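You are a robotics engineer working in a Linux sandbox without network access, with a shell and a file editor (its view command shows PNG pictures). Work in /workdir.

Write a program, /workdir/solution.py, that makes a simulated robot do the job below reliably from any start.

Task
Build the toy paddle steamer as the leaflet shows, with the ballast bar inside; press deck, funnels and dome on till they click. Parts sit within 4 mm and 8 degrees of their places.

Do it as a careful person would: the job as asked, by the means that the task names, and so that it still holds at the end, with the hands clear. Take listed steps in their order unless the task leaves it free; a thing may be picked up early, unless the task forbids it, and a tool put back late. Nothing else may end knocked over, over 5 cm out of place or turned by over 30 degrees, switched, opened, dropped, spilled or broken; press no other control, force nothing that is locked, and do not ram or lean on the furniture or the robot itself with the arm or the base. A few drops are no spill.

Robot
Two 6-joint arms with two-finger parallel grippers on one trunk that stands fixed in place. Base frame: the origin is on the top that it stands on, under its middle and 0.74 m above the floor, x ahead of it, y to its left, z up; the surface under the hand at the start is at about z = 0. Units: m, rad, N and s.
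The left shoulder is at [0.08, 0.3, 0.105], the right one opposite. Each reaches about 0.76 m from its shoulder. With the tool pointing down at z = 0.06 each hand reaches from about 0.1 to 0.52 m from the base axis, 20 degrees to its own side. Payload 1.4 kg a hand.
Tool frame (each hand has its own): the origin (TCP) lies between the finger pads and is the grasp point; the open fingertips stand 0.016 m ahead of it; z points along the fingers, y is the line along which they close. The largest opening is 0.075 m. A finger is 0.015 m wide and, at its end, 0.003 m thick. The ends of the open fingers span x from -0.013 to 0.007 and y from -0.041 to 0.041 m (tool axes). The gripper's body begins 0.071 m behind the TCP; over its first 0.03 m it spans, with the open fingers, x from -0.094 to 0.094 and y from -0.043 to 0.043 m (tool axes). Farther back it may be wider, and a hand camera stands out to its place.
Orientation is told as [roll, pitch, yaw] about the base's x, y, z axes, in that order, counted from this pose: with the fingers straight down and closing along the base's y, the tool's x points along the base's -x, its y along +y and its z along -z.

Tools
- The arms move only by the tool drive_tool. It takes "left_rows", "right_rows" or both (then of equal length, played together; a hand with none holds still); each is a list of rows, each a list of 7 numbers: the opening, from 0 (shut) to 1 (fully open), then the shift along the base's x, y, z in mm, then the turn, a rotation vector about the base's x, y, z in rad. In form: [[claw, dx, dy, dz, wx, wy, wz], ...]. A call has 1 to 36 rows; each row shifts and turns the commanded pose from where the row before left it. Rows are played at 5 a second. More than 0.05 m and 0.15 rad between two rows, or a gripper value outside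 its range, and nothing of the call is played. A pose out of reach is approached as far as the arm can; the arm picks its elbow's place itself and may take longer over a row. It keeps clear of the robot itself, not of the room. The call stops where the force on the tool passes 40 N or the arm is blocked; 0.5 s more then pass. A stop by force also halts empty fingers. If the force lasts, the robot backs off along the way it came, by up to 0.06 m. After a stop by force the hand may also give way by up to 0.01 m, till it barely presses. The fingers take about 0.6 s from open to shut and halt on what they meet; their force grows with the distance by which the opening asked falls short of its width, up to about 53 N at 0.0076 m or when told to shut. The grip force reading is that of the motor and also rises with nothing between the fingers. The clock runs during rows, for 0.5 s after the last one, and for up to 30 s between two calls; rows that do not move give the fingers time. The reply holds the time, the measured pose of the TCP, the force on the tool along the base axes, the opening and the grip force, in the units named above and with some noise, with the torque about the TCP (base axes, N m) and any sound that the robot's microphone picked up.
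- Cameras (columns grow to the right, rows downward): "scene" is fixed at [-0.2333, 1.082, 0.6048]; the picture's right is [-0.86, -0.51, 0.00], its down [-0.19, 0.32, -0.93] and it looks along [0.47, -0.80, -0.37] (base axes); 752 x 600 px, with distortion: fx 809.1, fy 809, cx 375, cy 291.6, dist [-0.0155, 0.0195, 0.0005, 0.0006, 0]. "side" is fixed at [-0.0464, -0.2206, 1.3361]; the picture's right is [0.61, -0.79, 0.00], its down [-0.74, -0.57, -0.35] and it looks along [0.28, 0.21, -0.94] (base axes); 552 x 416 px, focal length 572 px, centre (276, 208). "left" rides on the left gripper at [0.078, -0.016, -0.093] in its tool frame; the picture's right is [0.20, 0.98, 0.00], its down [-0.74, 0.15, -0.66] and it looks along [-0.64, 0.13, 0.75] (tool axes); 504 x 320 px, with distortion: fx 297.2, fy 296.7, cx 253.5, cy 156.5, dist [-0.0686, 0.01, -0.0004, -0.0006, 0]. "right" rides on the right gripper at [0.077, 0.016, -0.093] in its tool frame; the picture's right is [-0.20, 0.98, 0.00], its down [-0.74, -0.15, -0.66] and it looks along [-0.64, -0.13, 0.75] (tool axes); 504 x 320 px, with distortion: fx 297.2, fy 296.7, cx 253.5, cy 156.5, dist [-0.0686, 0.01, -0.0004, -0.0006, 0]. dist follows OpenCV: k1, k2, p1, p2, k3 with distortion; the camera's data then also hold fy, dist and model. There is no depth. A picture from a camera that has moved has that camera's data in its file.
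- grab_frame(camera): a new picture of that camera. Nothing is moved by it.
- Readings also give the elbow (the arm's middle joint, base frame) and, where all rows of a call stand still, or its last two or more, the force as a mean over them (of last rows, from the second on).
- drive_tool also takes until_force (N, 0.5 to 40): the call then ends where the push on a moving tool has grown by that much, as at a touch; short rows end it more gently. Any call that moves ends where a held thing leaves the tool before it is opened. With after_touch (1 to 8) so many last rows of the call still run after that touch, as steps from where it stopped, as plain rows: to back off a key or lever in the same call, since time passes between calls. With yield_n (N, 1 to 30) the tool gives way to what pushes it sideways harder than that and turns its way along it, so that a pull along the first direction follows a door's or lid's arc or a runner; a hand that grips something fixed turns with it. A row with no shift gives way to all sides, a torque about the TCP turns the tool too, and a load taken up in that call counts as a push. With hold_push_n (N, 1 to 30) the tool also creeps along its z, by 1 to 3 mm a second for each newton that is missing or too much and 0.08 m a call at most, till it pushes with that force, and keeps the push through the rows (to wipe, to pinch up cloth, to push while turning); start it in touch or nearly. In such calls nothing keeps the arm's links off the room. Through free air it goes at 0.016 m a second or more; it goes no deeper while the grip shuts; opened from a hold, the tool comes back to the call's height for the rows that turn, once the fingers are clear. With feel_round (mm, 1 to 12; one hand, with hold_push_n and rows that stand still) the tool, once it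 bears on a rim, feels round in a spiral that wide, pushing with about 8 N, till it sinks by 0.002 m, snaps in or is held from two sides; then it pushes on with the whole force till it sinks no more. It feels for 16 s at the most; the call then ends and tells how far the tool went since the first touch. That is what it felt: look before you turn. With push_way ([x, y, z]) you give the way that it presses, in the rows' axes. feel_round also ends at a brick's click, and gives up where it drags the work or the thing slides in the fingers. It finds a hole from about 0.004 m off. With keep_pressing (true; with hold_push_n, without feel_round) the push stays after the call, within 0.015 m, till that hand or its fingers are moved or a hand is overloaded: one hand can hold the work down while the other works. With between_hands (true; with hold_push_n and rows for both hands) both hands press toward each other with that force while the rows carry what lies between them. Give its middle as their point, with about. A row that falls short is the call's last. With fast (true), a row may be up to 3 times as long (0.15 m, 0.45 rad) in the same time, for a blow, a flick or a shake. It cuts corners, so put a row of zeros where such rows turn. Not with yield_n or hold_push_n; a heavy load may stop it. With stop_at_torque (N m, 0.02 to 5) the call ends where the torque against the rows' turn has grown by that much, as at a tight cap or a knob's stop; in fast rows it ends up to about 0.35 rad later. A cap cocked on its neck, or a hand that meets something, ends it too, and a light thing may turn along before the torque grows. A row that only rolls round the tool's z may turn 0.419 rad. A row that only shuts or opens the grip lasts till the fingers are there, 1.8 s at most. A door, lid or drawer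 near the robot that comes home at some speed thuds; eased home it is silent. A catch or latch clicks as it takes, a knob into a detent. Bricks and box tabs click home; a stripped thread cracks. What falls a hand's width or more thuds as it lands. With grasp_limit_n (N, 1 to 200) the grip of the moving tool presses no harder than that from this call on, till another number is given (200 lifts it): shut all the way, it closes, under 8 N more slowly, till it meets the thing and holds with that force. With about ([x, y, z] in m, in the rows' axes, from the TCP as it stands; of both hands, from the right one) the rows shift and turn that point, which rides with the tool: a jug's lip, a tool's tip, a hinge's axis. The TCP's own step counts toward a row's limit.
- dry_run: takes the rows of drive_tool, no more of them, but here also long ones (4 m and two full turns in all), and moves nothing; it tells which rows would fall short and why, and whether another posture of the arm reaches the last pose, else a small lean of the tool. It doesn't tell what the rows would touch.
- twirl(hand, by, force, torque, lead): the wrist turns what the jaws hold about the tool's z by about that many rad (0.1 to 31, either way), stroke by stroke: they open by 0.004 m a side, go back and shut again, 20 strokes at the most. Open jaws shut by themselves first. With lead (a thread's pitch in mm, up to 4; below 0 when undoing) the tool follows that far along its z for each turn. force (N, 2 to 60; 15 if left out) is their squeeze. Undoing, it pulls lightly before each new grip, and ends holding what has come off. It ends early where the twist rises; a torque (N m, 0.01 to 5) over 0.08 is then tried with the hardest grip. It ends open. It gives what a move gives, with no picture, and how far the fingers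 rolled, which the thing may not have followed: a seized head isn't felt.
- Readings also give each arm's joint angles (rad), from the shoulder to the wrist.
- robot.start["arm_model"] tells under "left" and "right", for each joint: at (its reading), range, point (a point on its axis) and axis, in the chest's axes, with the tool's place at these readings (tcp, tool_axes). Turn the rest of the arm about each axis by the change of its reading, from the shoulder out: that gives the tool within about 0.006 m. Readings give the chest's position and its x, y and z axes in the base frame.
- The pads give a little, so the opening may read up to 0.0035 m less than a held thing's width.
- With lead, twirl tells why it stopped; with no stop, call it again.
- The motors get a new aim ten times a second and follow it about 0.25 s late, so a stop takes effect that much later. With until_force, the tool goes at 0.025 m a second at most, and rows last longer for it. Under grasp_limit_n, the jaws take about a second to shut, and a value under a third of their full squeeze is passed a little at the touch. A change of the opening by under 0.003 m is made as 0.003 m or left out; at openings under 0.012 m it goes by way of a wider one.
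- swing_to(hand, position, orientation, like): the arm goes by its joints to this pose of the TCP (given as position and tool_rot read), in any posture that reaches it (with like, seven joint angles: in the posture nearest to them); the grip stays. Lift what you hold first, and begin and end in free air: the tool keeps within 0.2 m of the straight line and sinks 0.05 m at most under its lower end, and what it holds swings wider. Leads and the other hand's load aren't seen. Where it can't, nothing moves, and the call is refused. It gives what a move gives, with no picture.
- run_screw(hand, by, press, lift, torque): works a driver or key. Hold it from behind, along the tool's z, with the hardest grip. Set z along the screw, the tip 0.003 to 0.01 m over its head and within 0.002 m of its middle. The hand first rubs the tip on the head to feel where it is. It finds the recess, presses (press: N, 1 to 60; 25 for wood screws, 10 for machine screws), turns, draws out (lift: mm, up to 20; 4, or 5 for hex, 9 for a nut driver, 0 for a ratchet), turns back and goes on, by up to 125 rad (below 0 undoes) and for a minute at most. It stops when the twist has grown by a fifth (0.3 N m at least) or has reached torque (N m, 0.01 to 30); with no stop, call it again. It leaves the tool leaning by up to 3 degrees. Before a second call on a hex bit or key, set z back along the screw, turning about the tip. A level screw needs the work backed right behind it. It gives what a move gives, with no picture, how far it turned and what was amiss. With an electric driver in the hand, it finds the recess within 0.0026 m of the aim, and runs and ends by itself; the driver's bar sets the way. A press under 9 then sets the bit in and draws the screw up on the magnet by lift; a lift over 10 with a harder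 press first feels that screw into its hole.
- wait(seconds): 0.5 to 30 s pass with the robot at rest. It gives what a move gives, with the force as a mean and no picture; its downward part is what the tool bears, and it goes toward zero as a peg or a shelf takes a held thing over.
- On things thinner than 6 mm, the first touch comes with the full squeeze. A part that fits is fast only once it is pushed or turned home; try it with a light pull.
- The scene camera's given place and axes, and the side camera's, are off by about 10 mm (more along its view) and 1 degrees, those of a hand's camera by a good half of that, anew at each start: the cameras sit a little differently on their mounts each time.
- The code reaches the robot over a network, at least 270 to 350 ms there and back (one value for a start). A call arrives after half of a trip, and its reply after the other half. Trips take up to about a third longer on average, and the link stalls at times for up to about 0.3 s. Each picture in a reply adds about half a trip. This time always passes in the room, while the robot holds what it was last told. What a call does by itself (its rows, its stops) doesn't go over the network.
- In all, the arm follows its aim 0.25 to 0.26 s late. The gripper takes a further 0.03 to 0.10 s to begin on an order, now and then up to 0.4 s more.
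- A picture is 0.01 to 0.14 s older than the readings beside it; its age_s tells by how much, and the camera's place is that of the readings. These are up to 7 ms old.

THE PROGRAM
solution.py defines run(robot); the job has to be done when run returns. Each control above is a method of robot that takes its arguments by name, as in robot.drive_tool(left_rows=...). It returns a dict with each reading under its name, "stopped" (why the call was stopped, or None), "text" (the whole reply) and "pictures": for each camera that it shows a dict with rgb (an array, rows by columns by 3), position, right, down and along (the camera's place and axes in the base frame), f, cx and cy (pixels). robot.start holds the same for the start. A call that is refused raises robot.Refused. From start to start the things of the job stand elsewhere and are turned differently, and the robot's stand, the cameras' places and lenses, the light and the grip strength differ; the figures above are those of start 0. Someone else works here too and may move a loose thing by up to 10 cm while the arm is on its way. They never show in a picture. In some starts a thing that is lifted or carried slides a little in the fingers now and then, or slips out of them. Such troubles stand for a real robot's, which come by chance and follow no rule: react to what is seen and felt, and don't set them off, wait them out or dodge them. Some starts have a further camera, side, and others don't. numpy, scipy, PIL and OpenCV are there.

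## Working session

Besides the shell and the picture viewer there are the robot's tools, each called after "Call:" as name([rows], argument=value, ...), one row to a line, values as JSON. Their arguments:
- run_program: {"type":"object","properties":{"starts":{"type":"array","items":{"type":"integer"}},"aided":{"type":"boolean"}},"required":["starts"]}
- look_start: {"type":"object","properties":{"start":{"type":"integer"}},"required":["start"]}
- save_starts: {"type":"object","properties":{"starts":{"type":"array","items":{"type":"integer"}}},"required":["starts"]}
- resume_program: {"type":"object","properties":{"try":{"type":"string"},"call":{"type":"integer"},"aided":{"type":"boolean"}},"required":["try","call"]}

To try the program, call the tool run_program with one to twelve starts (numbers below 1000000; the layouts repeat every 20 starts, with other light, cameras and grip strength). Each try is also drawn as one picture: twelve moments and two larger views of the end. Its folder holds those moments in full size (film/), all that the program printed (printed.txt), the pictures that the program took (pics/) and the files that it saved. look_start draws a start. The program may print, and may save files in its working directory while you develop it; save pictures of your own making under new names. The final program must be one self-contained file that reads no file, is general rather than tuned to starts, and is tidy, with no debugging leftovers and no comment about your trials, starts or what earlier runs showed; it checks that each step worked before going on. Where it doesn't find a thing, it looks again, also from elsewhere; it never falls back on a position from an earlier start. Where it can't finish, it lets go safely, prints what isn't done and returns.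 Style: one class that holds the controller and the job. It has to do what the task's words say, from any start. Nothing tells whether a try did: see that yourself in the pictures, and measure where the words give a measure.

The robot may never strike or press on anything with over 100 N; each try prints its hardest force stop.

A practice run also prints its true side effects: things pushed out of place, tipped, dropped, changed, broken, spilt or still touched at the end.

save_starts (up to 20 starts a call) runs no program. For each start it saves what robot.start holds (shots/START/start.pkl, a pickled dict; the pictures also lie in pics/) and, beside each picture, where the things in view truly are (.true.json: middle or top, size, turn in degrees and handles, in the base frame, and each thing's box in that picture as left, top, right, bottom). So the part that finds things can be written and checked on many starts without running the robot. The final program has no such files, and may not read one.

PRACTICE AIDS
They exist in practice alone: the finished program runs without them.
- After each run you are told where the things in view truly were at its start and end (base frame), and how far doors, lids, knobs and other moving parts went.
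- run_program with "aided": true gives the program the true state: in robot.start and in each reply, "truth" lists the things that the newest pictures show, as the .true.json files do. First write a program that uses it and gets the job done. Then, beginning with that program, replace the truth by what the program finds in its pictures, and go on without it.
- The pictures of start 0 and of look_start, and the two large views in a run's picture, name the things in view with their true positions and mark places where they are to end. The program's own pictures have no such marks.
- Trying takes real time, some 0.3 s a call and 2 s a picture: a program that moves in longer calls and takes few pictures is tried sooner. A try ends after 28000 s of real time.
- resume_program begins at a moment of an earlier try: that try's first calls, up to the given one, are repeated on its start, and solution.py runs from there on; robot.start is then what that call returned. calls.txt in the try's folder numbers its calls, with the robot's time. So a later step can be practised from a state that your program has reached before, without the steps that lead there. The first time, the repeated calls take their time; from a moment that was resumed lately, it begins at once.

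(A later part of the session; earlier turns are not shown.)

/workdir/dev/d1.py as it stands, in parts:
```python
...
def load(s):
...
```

```bash
cd /workdir/dev; cat > fp.py <<'EOF'
import pickle,numpy as np,sys
np.set_printoptions(precision=1,suppress=True,linewidth=220)
from itertools import groupby
for run in ('016_start0','016_start21'):
    L=pickle.load(open(f'../runs/{run}/fr.pkl','rb'))
    print(run)
    D={}
    for tag,rec in L:
        if tag[0]=='ramp':
            j=tag[1]
            for k,r in enumerate(rec): D.setdefault(('ramp',j,tag[2],k),[]).append((r[0][-1][j]-r[2][j])*1000*tag[2])
        if tag[0]=='pulse':
            j=tag[1]
            for k,r in enumerate(rec): D.setdefault(('pulse',j,tag[2],k),[]).append((r[2][j]-r[1][j])*1000)
    for k,v in D.items():
        if k[0]=='ramp' and k[3]==0 or k[0]=='pulse' and k[2]==2: print(k,' '.join('%d'%round(x) for x in v))
EOF
python3 fp.py; grep -n -i "heard" -r ../runs/015_start0/log.txt | head -20
```

```text
016_start0
('ramp', 0, 1, 0) 5 7 8 8 10 9 8 7 9 6 8 6 8 10 8 9
('ramp', 0, -1, 0) 1 2 3 5 7 6 8 7 7 6 8 9 10 10 10 9
('ramp', 2, 1, 0) 9 11 5 6 2 0 0 2 4 6 -6 -2 -3 0 2 6
('ramp', 2, -1, 0) 12 12 14 16 17 19 18 18 19 15 16 17 20 20 14 17
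('ramp', 3, 1, 0) 7 9 10 12 16 16 16 20 21 17 18 17 20 20 17 17
('ramp', 3, -1, 0) 5 7 6 10 12 14 16 13 13 15 17 17 19 19 15 16
('ramp', 4, 1, 0) 9 11 13 15 12 12 14 14 14 16 15 14 16 15 16 18
('ramp', 4, -1, 0) 6 9 9 11 13 15 17 19 14 16 18 18 18 20 15 15
('pulse', 0, 2, 0) 0 0 1 0 0 -1 2 0 1 1 3 1 0 -1 3 -1 2 -3 2 -4 5 -5
('pulse', 0, 2, 1) 1 -1 -1 0 2 0 3 -1 1 0 2 -2 2 0 4 -3 3 -4 6 -5 5 -5
('pulse', 3, 2, 0) 0 1 1 -1 0 -1 1 -6 6 -4 2 -7 6 -4 5 -5 8 -8 9 -10 5 -12
('pulse', 3, 2, 1) 0 -2 2 0 2 -7 7 -3 4 -6 2 -4 6 -7 6 -6 10 -7 11 -10 11 -10
('pulse', 4, 2, 0) 0 -2 2 -2 2 0 2 0 2 -2 7 -3 9 -5 9 -9 11 -10 10 -9 9 -8
('pulse', 4, 2, 1) 0 -1 2 -2 1 -2 3 -3 4 -3 3 -5 7 -6 7 -7 9 -7 10 -7 14 -12
016_start21
('ramp', 0, 1, 0) 5 7 8 8 10 8 10 11 10 9 11 8 9 10 10 11
('ramp', 0, -1, 0) 2 3 5 6 8 10 12 10 8 9 10 10 8 7 9 10
('ramp', 2, 1, 0) 2 3 6 7 8 11 14 11 13 13 14 16 20 20 12 8
('ramp', 2, -1, 0) 7 9 11 13 15 17 17 18 20 12 14 13 13 15 17 16
('ramp', 3, 1, 0) 9 11 13 14 14 19 13 13 15 17 11 13 15 15 17 16
('ramp', 3, -1, 0) 7 9 7 9 11 13 15 7 10 12 14 15 9 10 12 14
('ramp', 4, 1, 0) 8 10 12 14 13 11 13 15 18 16 18 17 17 19 17 20
('ramp', 4, -1, 0) 7 6 8 10 12 14 14 14 16 18 15 16 16 18 16 19
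('pulse', 0, 2, 0) 0 -3 -1 1 1 1 1 0 -1 -1 1 0 1 -2 1 -2 3 -3 0 -4 4 -3
('pulse', 0, 2, 1) 0 0 -1 -3 0 -2 0 -1 0 1 3 -2 1 -3 2 -1 2 -3 6 -6 5 -9
('pulse', 3, 2, 0) 0 0 0 0 0 -3 5 -2 6 -1 5 -6 6 0 10 -3 8 -9 6 -17 15 -10
('pulse', 3, 2, 1) 0 0 -1 -4 5 -2 4 -6 7 -5 6 -3 5 -11 1 -14 11 -13 13 -13 11 -14
('pulse', 4, 2, 0) 0 -2 2 -3 2 -1 1 0 2 -1 2 -2 3 -3 7 -7 8 -10 9 -9 8 -8
('pulse', 4, 2, 1) 1 -1 2 -3 3 -2 4 -4 3 -2 8 -6 9 -7 10 -7 8 -8 9 -8 12 -13
159:   !! 200 None ['heard: snap']
477:   !! 556 None ['heard: snap']
553:   !! 648 None ['heard: snap']
```

View /workdir/start0/pics/000_scene.png

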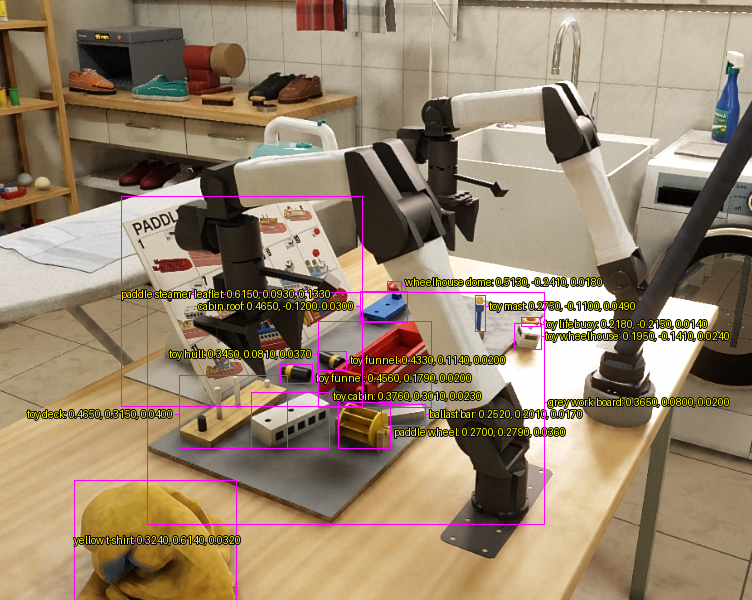

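```bash
cd /workdir/runs/015_start0; sed -n 62,175p log.txt | cut -c1-230
```

```text
   drive left #86 [345.4  86.1  37.6] F[1.2 0.3 2.6] w19.7
  lower left #86x3 False off [-2.5  0.9  3. ] truth [345.  90.  29.] y-89 t3 hull [345.  81.  37.] y-90 t0
  glide left #87 miss [-0.8  1.4 -3.2  7.   4.4  1.2] F[ 0.5  0.2 -5.7] w19.7
  look left #88 hull:0.88/6/296 bar:0.89/5/101 funnel:0.77/4/124 | inhand [0.3 0.1 0.7] [ 20.  -11.   10.6] off [-3.3  0.1 11.9] 34
  line_up left #90x2 miss [ 0.4 -0.2  0.5 -0.5 -4.4 -6.6]
  look left #91 hull:0.90/3/348 bar:0.89/3/108 funnel:0.78/1/68 | inhand [ 0.3 -0.   0.5] [ 10.5 -10.8  11.6] off [ 4.1 -0.9 19. ] 169
  line_up left #92 miss [ 0.3 -0.1 -0.2 -2.6 -0.3 -1.3]
  look left #93 hull:0.90/3/354 bar:0.90/3/110 funnel:0.75/1/67 | inhand [ 0.3 -0.   0.6] [ 14.  -10.9  10.6] off [ 2.9  0.  16.4] 187
   drive left #94 [346.2  86.8  37.7] F[ 6.9 -5.   1.2] w19.7
   drive left #95 [345.7  86.4  37.5] F[ 4.9 -3.   2.1] w19.7
   drive left #96 [345.4  86.2  37.5] F[2.8 0.4 1.8] w19.7
  lower left #96x3 False off [-2.5  0.8  2.9] truth [346.  90.  29.] y-89 t3 hull [345.  80.  37.] y-90 t0
  glide left #97 miss [ 0.3  0.8 -2.7  2.4  4.1  1. ] F[ 1.1  0.8 -5.1] w19.7
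  look left #98 hull:0.89/6/299 bar:0.89/4/101 funnel:0.75/5/124 | inhand [0.3 0.1 0.6] [20.  -8.5  7.8] off [-3.   0.7 11.8] 39
  line_up left #100x2 miss [-0.3 -0.3 -0.1 -0.6  3.6 -6.4]
  look left #101 hull:0.92/3/350 bar:0.88/2/109 funnel:0.79/1/63 | inhand [ 0.2 -0.   0.5] [11.2 -8.1  9.3] off [ 4.4 -1.2 18. ] 175
  line_up left #102 miss [ 0.1 -0.1  0.  -1.3 -0.1 -3.2]
  look left #103 hull:0.92/3/353 bar:0.90/3/111 funnel:0.78/1/68 | inhand [ 0.2 -0.1  0.5] [13.2 -8.2  9. ] off [ 2.9 -0.2 16.5] 186
   drive left #104 [346.3  86.2  37.5] F[ 6.7 -4.6  0.3] w19.7
   drive left #105 [346.   86.2  37.3] F[ 3.8 -2.7  1.4] w19.7
   drive left #106 [346.5  86.1  37.7] F[ 2.2 -1.7  2.7] w19.7
  lower left #106x3 False off [-2.2  2.   3.1] truth [346.  90.  29.] y-89 t3 hull [346.  80.  37.] y-90 t0
  glide left #107 miss [-0.5  0.3 -3.1  7.3  4.4  2.8] F[ 0.3  0.  -5.2] w19.7
  look left #108 hull:0.87/7/302 bar:0.89/3/102 funnel:0.74/7/122 | inhand [0.2 0.1 0.5] [17.7 -7.4  7. ] off [-2.3  0.6 12. ] 34
  line_up left #113x5 miss [-2.8  2.  -2.7  5.4 12.5 -1.6]
  look left #114 hull:0.92/5/345 bar:0.91/2/112 funnel:0.83/4/52 | inhand [ 0.2 -0.1  0.5] [13.4 -6.8  8.5] off [ 2.2 -4.2 14.4] 186
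  line_up left #116x2 miss [ 0.6  0.1  0.  -3.6 -1.9 -0.2]
  look left #117 hull:0.93/3/348 bar:0.88/2/107 funnel:0.78/4/79 | inhand [ 0.2 -0.   0.4] [10.9 -7.1  6.3] off [ 2.6  0.6 18.1] 179
  line_up left #119x2 miss [-0.6  0.1 -0.9  4.4  5.1  0.9]
  look left #120 hull:0.92/5/342 bar:0.89/2/113 funnel:0.74/2/74 | inhand [ 0.2 -0.1  0.4] [12.4 -6.6  7.2] off [ 0.6  0.3 14.1] 188
  line_up left #125x5 miss [-0.6 -0.2 -1.9  3.3  4.9 -0.5]
  look left #126 hull:0.92/4/355 bar:0.89/2/109 funnel:0.79/1/65 | inhand [ 0.2 -0.   0.4] [11.6 -7.2  6.4] off [ 3.3 -0.5 16.1] 184
   drive left #127 [345.7  84.   36.8] F[ 6.5 -5.2  0.9] w19.7
   glide left #128 miss [-0.1 -0.8  6.6 -1.4 -4.1  2. ] F[ 2.2 -2.   5.4] w19.7
  lower left #128x2 True off [0.6 1.1 2.6] truth [346.  87.  29.] y-89 t3 hull [346.  81.  37.] y-90 t0
 look left #129 hull:0.86/9/342 bar:0.85/4/99 funnel:0.73/6/91 | inhand [0.  0.1 0.6] [19.3 -8.4  5.7] off [0.1 0.8 2.4] 25
 > let_go left #129 t=330
  set_opening left 0.0297 #131 F[-1.4  1.4 -0.4] w29.8 g0
  glide left #132 miss [-0.   0.8  2.1  1.5 -4.2 -1.4] F[ 0.2  1.  -3.2] w29.8
  look left #133 hull:0.82/3/296 bar:0.94/8/122 funnel:0.77/10/139
  look left #136 hull:0.84/4/407 bar:0.82/18/86 funnel:0.83/2/32
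 inspect ballast bar left #136x4 False off [-0.5  0.7  2. ] 116 [345.2  85.3  25. ] y-90 t7 truth [347.  87.  27.] y-90 t7 est-true [-1.8 -1.7 -2. ]
> mount paddle wheel #136 t=344
 > locate paddle wheel #136 t=344
   look left paddle wheel #138 cabin:0.90/1/114
   look left paddle wheel #140 hull:0.84/3/311 cabin:0.94/2/155
   recognise paddle wheel #140 0.73:52t@269,279
  examine paddle wheel #140x4 True [269.1 278.6  36.3] y90 t90 truth [270. 279.  36.] y-90 t11 est-true [-0.9 -0.4  0.3]
 plan paddle wheel #140 left cost 0.89 w52 tilt 0 stop None
 > pick_up paddle wheel #140 t=354
  look left #142 wheel:0.77/2/128 cabin:0.95/5/205
  glide left #143 miss [ 1.6  0.9  0.3 -0.8 -3.9  5.5] F[-4.7  1.  -2.6] w74.9
  glide left #144 miss [ 0.6  0.7  1.4 -3.5 10.6  9. ] F[-0.2  0.5  3. ] w74.9
  look left #145 wheel:0.75/1/157 cabin:0.99/1/175
  line_up left 0.001 #150x5 miss [-0.4 -0.   0.5 -0.4 -7.7  4.9]
  set_opening left 0 #151 F[2.5 1.9 1.1] w51.1 g32
  glide left #152 miss [-0.5 -0.4  1.   0.2  3.5  1.4] F[ 0.5 -0.5 -4.1] w51.1
 > insert left #152 t=382
  > carry left hull #152 t=382
  look left #154 hull:0.77/1/118 wheel:0.74/1/138 deck:0.90/1/230 cabin:0.87/2/51 | inhand [0.  0.1 0.3] [-6.2  0.   4.2] off [-1.7  0.4 34.9] 3
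  line_up left #159x5 miss [ 3.  -1.1  2.3 -3.3 -9.6 -1.8]
  look left #160 hull:0.87/1/160 wheel:0.71/0/135 deck:0.88/2/198 cabin:0.94/1/62 | inhand [0.1 0.  0.3] [-4.2  0.   4.8] off [ 3.2  2.5 20.7] 31
  line_up left #164x4 miss [ 0.4  0.6  0.8  1.  -2.6  2.7]
  look left #165 hull:0.81/9/150 wheel:0.67/1/135 deck:0.88/1/203 cabin:0.95/0/54 | inhand [0.1 0.1 0.3] [-5.4  0.   2.6] off [-0.2  0.8 20.3] 23
   drive left #166 [347.3 208.   78.2] F[-5.6  0.7 -2.3] w51.1
   glide left #167 miss [ 0.8 -0.3  4.6 -1.  -5.3 -0.2] F[ 0.6 -1.3  6.6] w51.1
  lower left #167x2 True off [1.  2.9 0.6] truth [349. 210.  43.] y-90 t11 hull [346.  81.  37.] y-90 t0
 look left #168 hull:0.86/2/213 wheel:0.62/1/125 deck:0.80/1/131 cabin:0.82/2/76 | inhand [0.  0.1 0.2] [-9.6  0.   1.6] off [0.1 2.7 0.8] 17
 > let_go left #168 t=414
  set_opening left 0.0611 #170 F[ 0.8 -0.6 -0.1] w61.2 g0
  glide left #171 miss [ 1.3 -0.6  0.1 -2.1 -1.7 -2.5] F[-0.8 -2.1 -3.5] w61.2
  look left #172 hull:0.66/2/195 wheel:0.72/3/123 deck:0.88/2/172 cabin:0.89/1/102
  look left #174 hull:0.80/3/246 bar:0.94/1/47 wheel:0.70/2/114 deck:0.81/3/133 cabin:0.92/1/240
 inspect paddle wheel left #174x3 False off [0.1 2.6 0.4] 9 [347.9 209.1  43. ] y-90 t90 truth [349. 210.  43.] y-90 t11 est-true [-1.1 -0.9 -0. ]
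> mount deck #174 t=425
 > locate deck #174 t=425
   look left deck #176 cabin:0.98/4/94
   look left deck #178 hull:0.62/2/61 wheel:0.82/0/46 cabin:0.94/3/232
   recognise deck #178 0.87:172@464,315 0.60:39@464,316 0.49:-13@438,295 0.25:-47@468,328
  examine deck #178x4 True [464.1 315.2  39.4] y-90 t0 truth [465. 315.  40.] y-90 t0 est-true [-0.9  0.2 -0.6] [2s]
 plan deck #178 left cost 0.00 w8 tilt 0 stop None
 > pick_up deck #178 t=432
  look left #180 hull:0.94/2/45 wheel:0.64/0/9 deck:0.88/7/229 cabin:0.94/4/178 funnel:0.72/3/73
  glide left #181 miss [  1.4  -1.3   2.5  -3.8 -14.8  -6.3] F[-2.8 -0.7  0.7] w34.1
  glide left #182 miss [ -0.1  -0.6   4.   -2.3 -11.8   4.9] F[ 0.2 -0.5  2.2] w34.1
  look left #183 hull:0.55/1/64 wheel:0.61/1/30 deck:0.82/1/270 cabin:0.99/0/238 funnel:0.70/0/57
  line_up left 0.001 #188x5 miss [-1.5 -0.3  0.4  0.4  2.  10. ]
  set_opening left 0 #189 F[-7.8  0.   0.4] w7.0 g36
  glide left #190 miss [-0.5 -0.  -5.8  0.   9.8  0.2] F[-0.8  0.1 -4.2] w7.0
 > insert left #190 t=464
  > carry left hull #190 t=464
  look left #192 hull:0.98/0/179 deck:0.81/1/208 funnel:0.84/0/29 | inhand [ 0.3  0.1 -0.2] [1.3 4.3 6. ] off [ 5.5  0.1 31.7] 67
  line_up left #194x2 miss [ 0.2 -0.  -1.4  5.7  4.3  0.8]
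  look left #195 hull:0.95/1/213 deck:0.75/1/184 funnel:0.79/1/53 | inhand [ 0.4  0.1 -0.4] [4.  5.9 5.5] off [ 3.  -0.4 19. ] 80
  line_up left #197x2 miss [-0.2  0.3 -1.9 -0.1  0.9 -1.7]
  look left #198 hull:0.96/1/224 deck:0.77/1/200 funnel:0.78/1/59 | inhand [ 0.4  0.1 -0.3] [2.7 6.2 5.6] off [ 1.9  0.2 18.7] 90
   drive left #199 [345.5  78.   85.4] F[-6.1  4.8 -1.7] w7.0
   !! 200 None ['heard: snap']
   glide left #200 miss [ 0.1 -0.3  4.4 -0.3 -0.7  2.1] F[ 3.4 -5.6 10.4] w7.0
  lower left #200x2 True off [0.6 0.5 0.4] truth [346.  86.  68.] y-90 t0 hull [346.  81.  37.] y-90 t0
 look left #201 hull:0.95/1/297 deck:0.83/1/243 funnel:0.86/4/103 | inhand [ 0.2  0.1 -0.1] [-6.1 -1.1  5.1] off [0.7 0.5 0.6] 8
 > press left #201 t=487
  drive left #202 [345.2  77.8  82.3] F[ 0.3 -2.  17. ] w7.0
  drive left #203 [344.6  77.7  81.2] F[ 2.4 -3.  22.2] w7.0
  drive left #204 [344.1  78.3  79.6] F[-1.4 -0.7 23.4] w7.0
  drive left #205 [343.7  78.8  75.3] F[-0.9 -1.1 26.9] w7.2
  drive left #206 [343.3  79.   67.9] F[ 0.  -3.  28.5] w7.2
  drive left #207 [343.3  79.1  58.4] F[ 0.3 -2.  29.3] w7.2
  drive left #208 [343.   79.1  52.5] F[ 1.4 -4.1 32.5] w7.4
  drive left #209 [343.1  78.7  52. ] F[ 0.6 -2.6 35.8] w7.4
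  drive left #210 [346.1  80.2  62.5] F[-0.5 -0.6 -1.3] w7.0
 > let_go left #210 t=503
  set_opening left 0.017 #212 F[0.  0.4 0. ] w16.8 g0
  glide left #213 miss [ 1.   0.  -0.7  1.3  1.6 -1.3] F[-6.4  5.1 -4.2] w16.8
```

```bash
cd /workdir; grep -l feel_round -r runs/*/calls.txt dev/*.py 2>/dev/null | head; head -5 runs/015_start0/calls.txt; ls runs/015_start0 runs/012_start26; cd runs/015_start0; grep -n "mount toy\|> mount" log.txt; sed -n '/> mount mast/,$p' log.txt | cut -c1-200 | sed -n 14,60p
```

```text
1 3.8 s drive_tool
2 6.0 s drive_tool
3 9.7 s drive_tool
4 10.0 s grab_frame
5 11.4 s drive_tool
runs/012_start26:
calls.txt
film
film.png
printed.txt
solution.py

runs/015_start0:
calls.pkl
calls.txt
film
film.png
log.txt
pics
printed.txt
snap
solution.py
36:> mount ballast bar #54 t=146
104:> mount paddle wheel #136 t=344
136:> mount deck #174 t=425
179:> mount lifebuoy #216 t=513
235:> mount barrel #285 t=664
293:> mount cabin #344 t=796
339:> mount roof #403 t=924
369:> mount rear funnel #431 t=992
432:> mount front funnel #497 t=1142
486:> mount wheelhouse #563 t=1303
523:> mount dome #613 t=1412
562:> mount mast #655 t=1508
  set_opening right 0 #669 F[ 2.3  4.1 -0.3] w14.9 g26
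  glide right #670 miss [-0.6 -0.6  0.2  2.2 -2.3 -0.4] F[-0.5  0.5 -3.3] w14.9
 > insert right #670 t=1541
  > carry right hull #670 t=1541
  look right #672 hull:0.77/1/219 wheel:0.64/0/19 deck:0.96/0/17 cabin:0.75/0/14 roof:0.67/2/53 wheelh:0.89/1/26 dome:0.75/0/19 mast:0.61/5/67 | inhand [1.2 0.  0.7] [ 7.5 23.9  2.7] off [ 8.2 -3.4 41
  line_up right #674x2 miss [-0.5  0.5 -0.8  2.7 -3.7  2. ]
  look right #675 hull:0.78/1/241 wheel:0.60/0/18 deck:0.95/0/23 cabin:0.84/0/17 roof:0.69/2/56 wheelh:0.87/1/26 dome:0.77/0/18 mast:0.60/5/65 | inhand [ 1.1 -0.   0.7] [ 8.5 23.7  3.1] off [ 4.  -0.7
  line_up right #678x3 miss [ 0.2  0.3 -0.6  0.2 -2.  -0.1]
  look right #679 hull:0.75/1/214 !wheel:0.51/0/16 deck:0.95/0/24 cabin:0.94/0/17 roof:0.77/1/51 wheelh:0.92/1/18 dome:0.99/0/13 mast:0.60/5/68 | inhand [1.2 0.  0.7] [ 6.8 27.2  2.5] off [ 6.7  1.4 2
  line_up right #684x5 miss [-0.6 -0.9  0.1 -5.   5.8 -4. ]
  look right #685 hull:0.75/1/237 wheel:0.66/0/16 deck:0.95/0/21 cabin:0.89/0/16 roof:0.73/1/54 wheelh:0.93/0/26 dome:0.79/1/22 mast:0.55/5/65 | inhand [1.1 0.  0.7] [ 8.3 25.6  3.1] off [ 4.2 -2.2 23
  line_up right #686 miss [-0.1 -0.1  0.6  1.2  1.9 -4.1]
  look right #687 hull:0.76/2/238 wheel:0.73/0/19 deck:0.95/0/24 cabin:0.81/0/17 roof:0.80/1/51 wheelh:0.90/1/24 dome:0.94/0/18 mast:0.60/5/70 | inhand [ 1.1 -0.   0.7] [ 7.7 27.4  2.8] off [ 5.6 -0.1
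   drive right #688 [348.4 -33.1 132.3] F[-2.9 -5.8 -0.6] w14.9
   drive right #689 [348.5 -32.8 132. ] F[-2.  -4.1  1.8] w14.9
   drive right #690 [348.8 -32.9 132.1] F[-5.1 -6.9  2. ] w14.9
  lower right #690x3 False off [ 2.3  3.9 18.2] truth [352. -34. 105.] y-91 t3 hull [347.  81.  37.] y-90 t0
  glide right #691 miss [  1.    1.4  -0.8  25.4 -18.4   2.2] F[ 0.3  1.5 -3.2] w14.9
  look right #692 hull:0.87/4/257 deck:0.94/0/24 cabin:0.88/0/15 roof:0.83/2/60 mast:0.59/7/73 | inhand [1.3 0.1 1. ] [ 3.6 39.2  1.3] off [-0.4  5.9 29.8] 34
  line_up right #695x3 miss [-0.4 -0.1  0.5  1.2  1.6  1.6]
  look right #696 hull:0.75/2/235 wheel:0.70/0/16 deck:0.93/0/22 cabin:0.86/0/17 roof:0.83/1/50 wheelh:0.90/1/30 dome:0.97/0/20 mast:0.53/0/69 | inhand [0.2 0.  0.1] [-0.2  5.9 -0. ] off [ 6.3 -1.  23
  line_up right #700x4 miss [-0.   0.5  0.2  1.8  1.4  2.5]
  look right #701 hull:0.77/3/219 wheel:0.56/0/18 deck:1.00/0/20 cabin:0.85/0/15 roof:0.78/1/54 wheelh:0.87/0/29 dome:0.93/0/18 mast:0.53/0/66 | inhand [0.2 0.  0.1] [-0.4  6.7 -0.1] off [ 4.9  0.4 25
   drive right #702 [345.9 -32.1 131.4] F[-4.5 -8.3 -1.5] w14.9
   drive right #703 [345.4 -31.1 131.2] F[-3.9 -7.6  0.7] w14.9
   drive right #704 [346.2 -31.2 130.4] F[-4.7 -6.2  3.6] w14.9
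  lower right #704x3 False off [ 0.4  0.9 16.2] truth [348. -31. 104.] y-91 t1 hull [348.  81.  37.] y-90 t0
  glide right #705 miss [  0.6   1.   -0.9  18.4 -14.1  -1.3] F[ 0.6  2.  -2. ] w14.9
  look right #706 hull:0.84/3/272 wheel:0.76/0/16 deck:0.97/0/26 cabin:0.88/0/15 roof:0.81/1/62 wheelh:0.91/0/20 dome:0.97/0/19 mast:0.58/0/72 | inhand [0.2 0.  0.1] [-0.4  6.  -0.1] off [-2.5  1.9 27
  line_up right #710x4 miss [ 0.6 -0.2  0.4  0.8 -7.6  6.4]
  look right #711 hull:0.77/1/224 wheel:0.63/0/18 deck:0.95/0/23 cabin:0.93/0/16 roof:0.80/1/50 wheelh:0.91/1/24 dome:0.99/0/15 mast:0.60/0/72 | inhand [0.2 0.  0.1] [-0.2  3.8 -0.1] off [ 8.1  1.9 24
  line_up right #712 miss [ 0.2 -0.3  1.6  2.5 -1.3  6.1]
  look right #713 hull:0.78/1/244 wheel:0.55/0/18 deck:0.95/0/22 cabin:0.93/0/15 roof:0.81/1/54 wheelh:0.89/1/31 dome:0.97/0/17 mast:0.55/0/69 | inhand [0.1 0.  0.1] [-0.8  4.9 -0.2] off [ 5.5  0.  25
   drive right #714 [345.6 -31.8 132.3] F[-4.5 -9.1 -3.1] w14.9
   drive right #715 [345.7 -31.6 131.9] F[-3.  -7.9 -0.7] w14.9
   drive right #716 [345.5 -30.6 132.2] F[-2.  -3.5  4.6] w14.9
  lower right #716x3 False off [-0.2  0.5 18. ] truth [349. -32. 105.] y-90 t1 hull [348.  81.  37.] y-90 t0
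  glide right #717 miss [  1.1  -0.4   3.4  23.  -13.9  -2.9] F[ 0.9  4.4 -0.8] w14.9
  look right #718 hull:0.85/3/271 wheel:0.71/0/15 deck:0.93/0/26 cabin:0.86/0/16 roof:0.82/1/60 wheelh:0.91/0/18 dome:1.00/0/18 mast:0.59/0/71 | inhand [0.1 0.  0.1] [-0.9  4.3 -0.3] off [-1.4  2.5 33
  line_up right #723x5 miss [-0.9 -1.4 -1.2 -3.3  3.8 -1.9]
  look right #724 hull:0.77/1/235 wheel:0.65/0/15 deck:0.95/0/23 cabin:0.80/0/17 roof:0.80/1/51 wheelh:0.94/1/28 dome:0.86/0/19 mast:0.55/0/70 | inhand [0.1 0.  0.1] [-0.4  3.7 -0.1] off [ 7.2 -1.6 23
  line_up right #729x5 miss [-0.5  1.2  0.9  5.8 -0.4  3.7]
  look right #730 hull:0.78/2/240 wheel:0.59/0/19 deck:0.94/0/23 cabin:0.81/0/16 roof:0.83/1/54 wheelh:0.90/0/28 dome:0.95/0/16 mast:0.56/0/71 | inhand [0.1 0.  0.1] [-0.5  3.8 -0.1] off [ 5.3  0.6 25
   drive right #731 [347.9 -33.3 131.9] F[-2.5 -6.7 -1.4] w14.9
   drive right #732 [346.8 -32.  131.7] F[-3.7 -7.8 -0.2] w14.9
   drive right #733 [347.1 -31.4 131.5] F[-4.  -7.   1.9] w14.9
  lower right #733x3 False off [ 0.7  2.1 17.3] truth [350. -33. 105.] y-91 t2 hull [348.  81.  37.] y-90 t0
```

```bash
cd /workdir/runs; for s in 0 21; do echo == $s; grep -E "^ plan|> press|^  drive|snap|pop|EXC" 015_start$s/log.txt | cut -c1-130; done; grep -n -A14 "> carry.*#101" 015_start26/log.txt | cut -c1-170
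```

```text
== 0
 plan ballast bar #58 left cost 0.71 w20 tilt 2 stop None
 plan paddle wheel #140 left cost 0.89 w52 tilt 0 stop None
 plan deck #178 left cost 0.00 w8 tilt 0 stop None
   !! 200 None ['heard: snap']
 > press left #201 t=487
  drive left #202 [345.2  77.8  82.3] F[ 0.3 -2.  17. ] w7.0
  drive left #203 [344.6  77.7  81.2] F[ 2.4 -3.  22.2] w7.0
  drive left #204 [344.1  78.3  79.6] F[-1.4 -0.7 23.4] w7.0
  drive left #205 [343.7  78.8  75.3] F[-0.9 -1.1 26.9] w7.2
  drive left #206 [343.3  79.   67.9] F[ 0.  -3.  28.5] w7.2
  drive left #207 [343.3  79.1  58.4] F[ 0.3 -2.  29.3] w7.2
  drive left #208 [343.   79.1  52.5] F[ 1.4 -4.1 32.5] w7.4
  drive left #209 [343.1  78.7  52. ] F[ 0.6 -2.6 35.8] w7.4
  drive left #210 [346.1  80.2  62.5] F[-0.5 -0.6 -1.3] w7.0
 plan lifebuoy #221 right cost 3.54 w33 tilt 19 stop None
 plan barrel #289 right cost 0.02 w20 tilt 0 stop None
 plan cabin #349 left cost 0.24 w46 tilt 0 stop None
 plan roof #408 right cost 1.21 w52 tilt 19 stop None
 plan rear funnel #436 left cost 6.22 w22 tilt 0 stop (array([448. , 232.1,  20. ]), np.float64(0.0)) [3s]
 plan rear funnel #472 left cost 2.22 w22 tilt 40 stop None
  EXC pick_up rear funnel RuntimeError('the rear funnel is not between the fingers')
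 plan rear funnel #482 left cost 2.23 w22 tilt 40 stop None
  EXC pick_up rear funnel RuntimeError('the rear funnel is not between the fingers')
 plan rear funnel #492 left cost 2.23 w22 tilt 40 stop None
  EXC pick_up rear funnel RuntimeError('the rear funnel is not between the fingers')
 plan front funnel #530 left cost 3.12 w22 tilt 20 stop None
 > press left #555 t=1286
   !! 556 None ['heard: snap']
  drive left #556 [338.9  87.2 110.4] F[-2.1  1.6 12.1] w20.6
  drive left #557 [340.8  86.8 113.5] F[-1.7  2.3  3.9] w20.6
 plan wheelhouse #568 right cost 0.97 w32 tilt 15 stop None
 plan dome #617 right cost 1.38 w38 tilt 20 stop None
 > press right #644 t=1485
  drive right #645 [345.4  42.1 133.3] F[ 4.   4.4 11.9] w36.7
  drive right #646 [344.6  42.2 132. ] F[ 3.5  3.2 16.7] w36.7
  drive right #647 [342.9  40.8 130.5] F[-2.5 -3.3 14.2] w36.7
   !! 648 None ['heard: snap']
  drive right #648 [342.5  39.8 127.6] F[ 0.2 -1.2 19.8] w36.7
  drive right #649 [345.7  41.3 132.9] F[-3.8 -4.6 -4.1] w36.7
 plan mast #659 right cost 0.13 w15 tilt 13 stop None
  EXC insert right RuntimeError('the mast does not go into its place')
== 21
 plan ballast bar #58 left cost 0.71 w20 tilt 0 stop None
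 plan paddle wheel #113 left cost 0.89 w52 tilt 0 stop None
 plan deck #149 left cost 0.11 w8 tilt 9 stop None
 > press left #177 t=442
   !! 178 None ['heard: snap']
  drive left #178 [296.4 126.9  85.9] F[-1.6  0.6 14.7] w7.0
  drive left #179 [297.3 127.2  86.6] F[-0.8  0.6  7.2] w7.0
 plan lifebuoy #191 left cost 9.35 w33 tilt 37 stop None
 plan barrel #248 right cost 0.20 w20 tilt 10 stop None
  EXC insert right RuntimeError('the barrel has shifted in the fingers')
82:  > carry left hull #101 t=286
83-  look left #103 hull:0.69/9/208 bar:0.69/2/37 wheel:0.72/1/92 barrel:0.75/3/74 funnel:0.79/3/61 | inhand [-0.1 -0.1  0.4] [-0.4  0.  -2.7] off [-1.  -5.3 33.5] 6
84-  line_up left #108x5 miss [-7.9  8.9  5.7 35.2 26.7 -2.8]
85-  look left #109 !hull:0.38/7/185 !bar:0.40/3/40 wheel:0.67/1/97 barrel:0.77/3/73 funnel:0.79/3/56 | inhand [-0.1 -0.1  0.4] [ 0.6  0.  -2.8] off [-9.7 -5.8 25.6] 5
86-  line_up left #114x5 miss [-7.6  9.9  3.8 41.1 31.7  1.2]
87-  look left #115 !hull:0.37/5/176 !bar:0.28/17/38 wheel:0.64/0/89 barrel:0.75/0/73 funnel:0.77/1/59 | inhand [-0.1 -0.1  0.3] [-0.3  0.  -1.9] off [-10.4  -7.5  23.7] 
88-  line_up left #120x5 miss [-9.7 10.6  0.2 46.6 38.1 -1. ]
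89-  look left #121 !hull:0.20/4/188 !bar:0.03/0/37 wheel:0.64/0/99 barrel:0.77/1/73 funnel:0.79/1/65 | inhand [-0.1 -0.1  0.3] [ 1.3  0.  -2.9] off [-11.1 -10.   20.2] 2
90-  line_up left #126x5 miss [-9.3  9.3  2.5 35.  32.3  3.4]
91-  look left #127 !hull:0.12/2/207 !bar:0.01/0/36 wheel:0.67/1/95 barrel:0.78/1/74 funnel:0.80/1/65 | inhand [-0.1 -0.1  0.3] [ 3.1  0.  -2.4] off [ -8.1 -10.7  22.9] 1
92-  line_up left #132x5 miss [-10.3   8.4   0.2  36.1  46.2   3.7]
93-  look left #133 !hull:0.12/2/197 !bar:0.02/0/37 wheel:0.64/1/97 barrel:0.78/0/69 funnel:0.78/1/63 | inhand [-0.1 -0.1  0.2] [ 3.2  0.  -2.7] off [ -8.6 -10.8  20.3] 2
94-   drive left #134 [282.1 121.8  86.6] F[-2.   1.2 15.6] w51.2
95-   drive left #135 [283.  121.7  85.9] F[ 0.4  0.3 18.3] w51.2
96-   drive left #136 [283.  121.7  85.7] F[ 0.5 -0.5 22.3] w51.5
```

```bash
cd /workdir/dev; cat > lg.py <<'EOF'
import pickle,glob,numpy as np,sys
np.set_printoptions(precision=0,suppress=True,linewidth=220)
for run in sys.argv[1:]:
    fs=sorted(glob.glob(f'../runs/{run}/snap/look_*.pkl'),key=lambda f:int(f.split('_')[-1][:-4]))
    L={0:[],1:[]}
    for f in fs:
        S=pickle.load(open(f,'rb'));k=int(S['hand']=='right');a=S['arms'][k];L[k].append((a['command']-a['q'])*1000)
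    for k in L:
        A=np.array(L[k])
        print(run,k,len(A),'pos',np.array([np.median(A[A[:,j]>0,j]) for j in range(6)]),'neg',np.array([np.median(A[A[:,j]<0,j]) for j in range(6)]),'J2 pct',np.percentile(A[:,1],[3,10,30,50,70,90,97]),'J3',np.percentile(A[:,2],[3,10,30,50,70,90,97]))
EOF
python3 lg.py 015_start0 015_start21 015_start23 015_start26
```

```text
015_start0 0 105 pos [ 5. 17. 16. 17. 15. 12.] neg [ -7. -24. -22. -18. -15. -11.] J2 pct [-36. -30. -11.  11.  17.  20.  24.] J3 [-29. -27. -19.   8.  15.  21.  26.]
015_start0 1 103 pos [ 4. 16. 16. 11. 16. 10.] neg [ -6. -28. -17. -15. -17. -17.] J2 pct [-38. -35. -25.   5.  15.  21.  32.] J3 [-33. -25. -14.   5.  14.  25.  28.]
015_start21 0 57 pos [ 6. 11. 15. 15. 15. 15.] neg [ -8. -13. -24. -14. -17.  -7.] J2 pct [-30. -17.  -9.   6.  11.  19.  26.] J3 [-28. -27. -23. -15.  14.  23.  28.]
015_start21 1 17 pos [ 8. 14. 16. 13. 16. 16.] neg [ -6. -14. -26. -17. -17. -15.] J2 pct [-19. -16. -12.   8.  13.  22.  27.] J3 [-33. -27. -12.  12.  16.  21.  22.]
015_start23 0 33 pos [ 8. 11. 13.  9. 22. 16.] neg [ -6. -31. -24. -23.  -9.  -7.] J2 pct [-39. -36. -28.   5.  11.  13.  14.] J3 [-29. -27. -23. -19.  10.  16.  22.]
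015_start23 1 10 pos [ 5. 11. 10. 15. 20. 12.] neg [ -8.  -7. -20. -14. -23. -20.] J2 pct [-12.  -8.  -4.   3.  10.  14.  16.] J3 [-22. -21. -15.   7.   9.  13.  16.]
015_start26 0 49 pos [ 8. 15. 15. 13. 13. 12.] neg [ -4. -18. -20. -22. -18. -11.] J2 pct [-29. -26.  -8.   9.  15.  27.  34.] J3 [-23. -21.  -4.  11.  15.  26.  37.]
015_start26 1 12 pos [ 7. 12. 15. 15. 16. 17.] neg [ -4. -13. -18. -17. -16. -12.] J2 pct [-30. -15.  -9.   6.  11.  18.  22.] J3 [-28. -26. -17.  -3.  14.  17.  22.]
```

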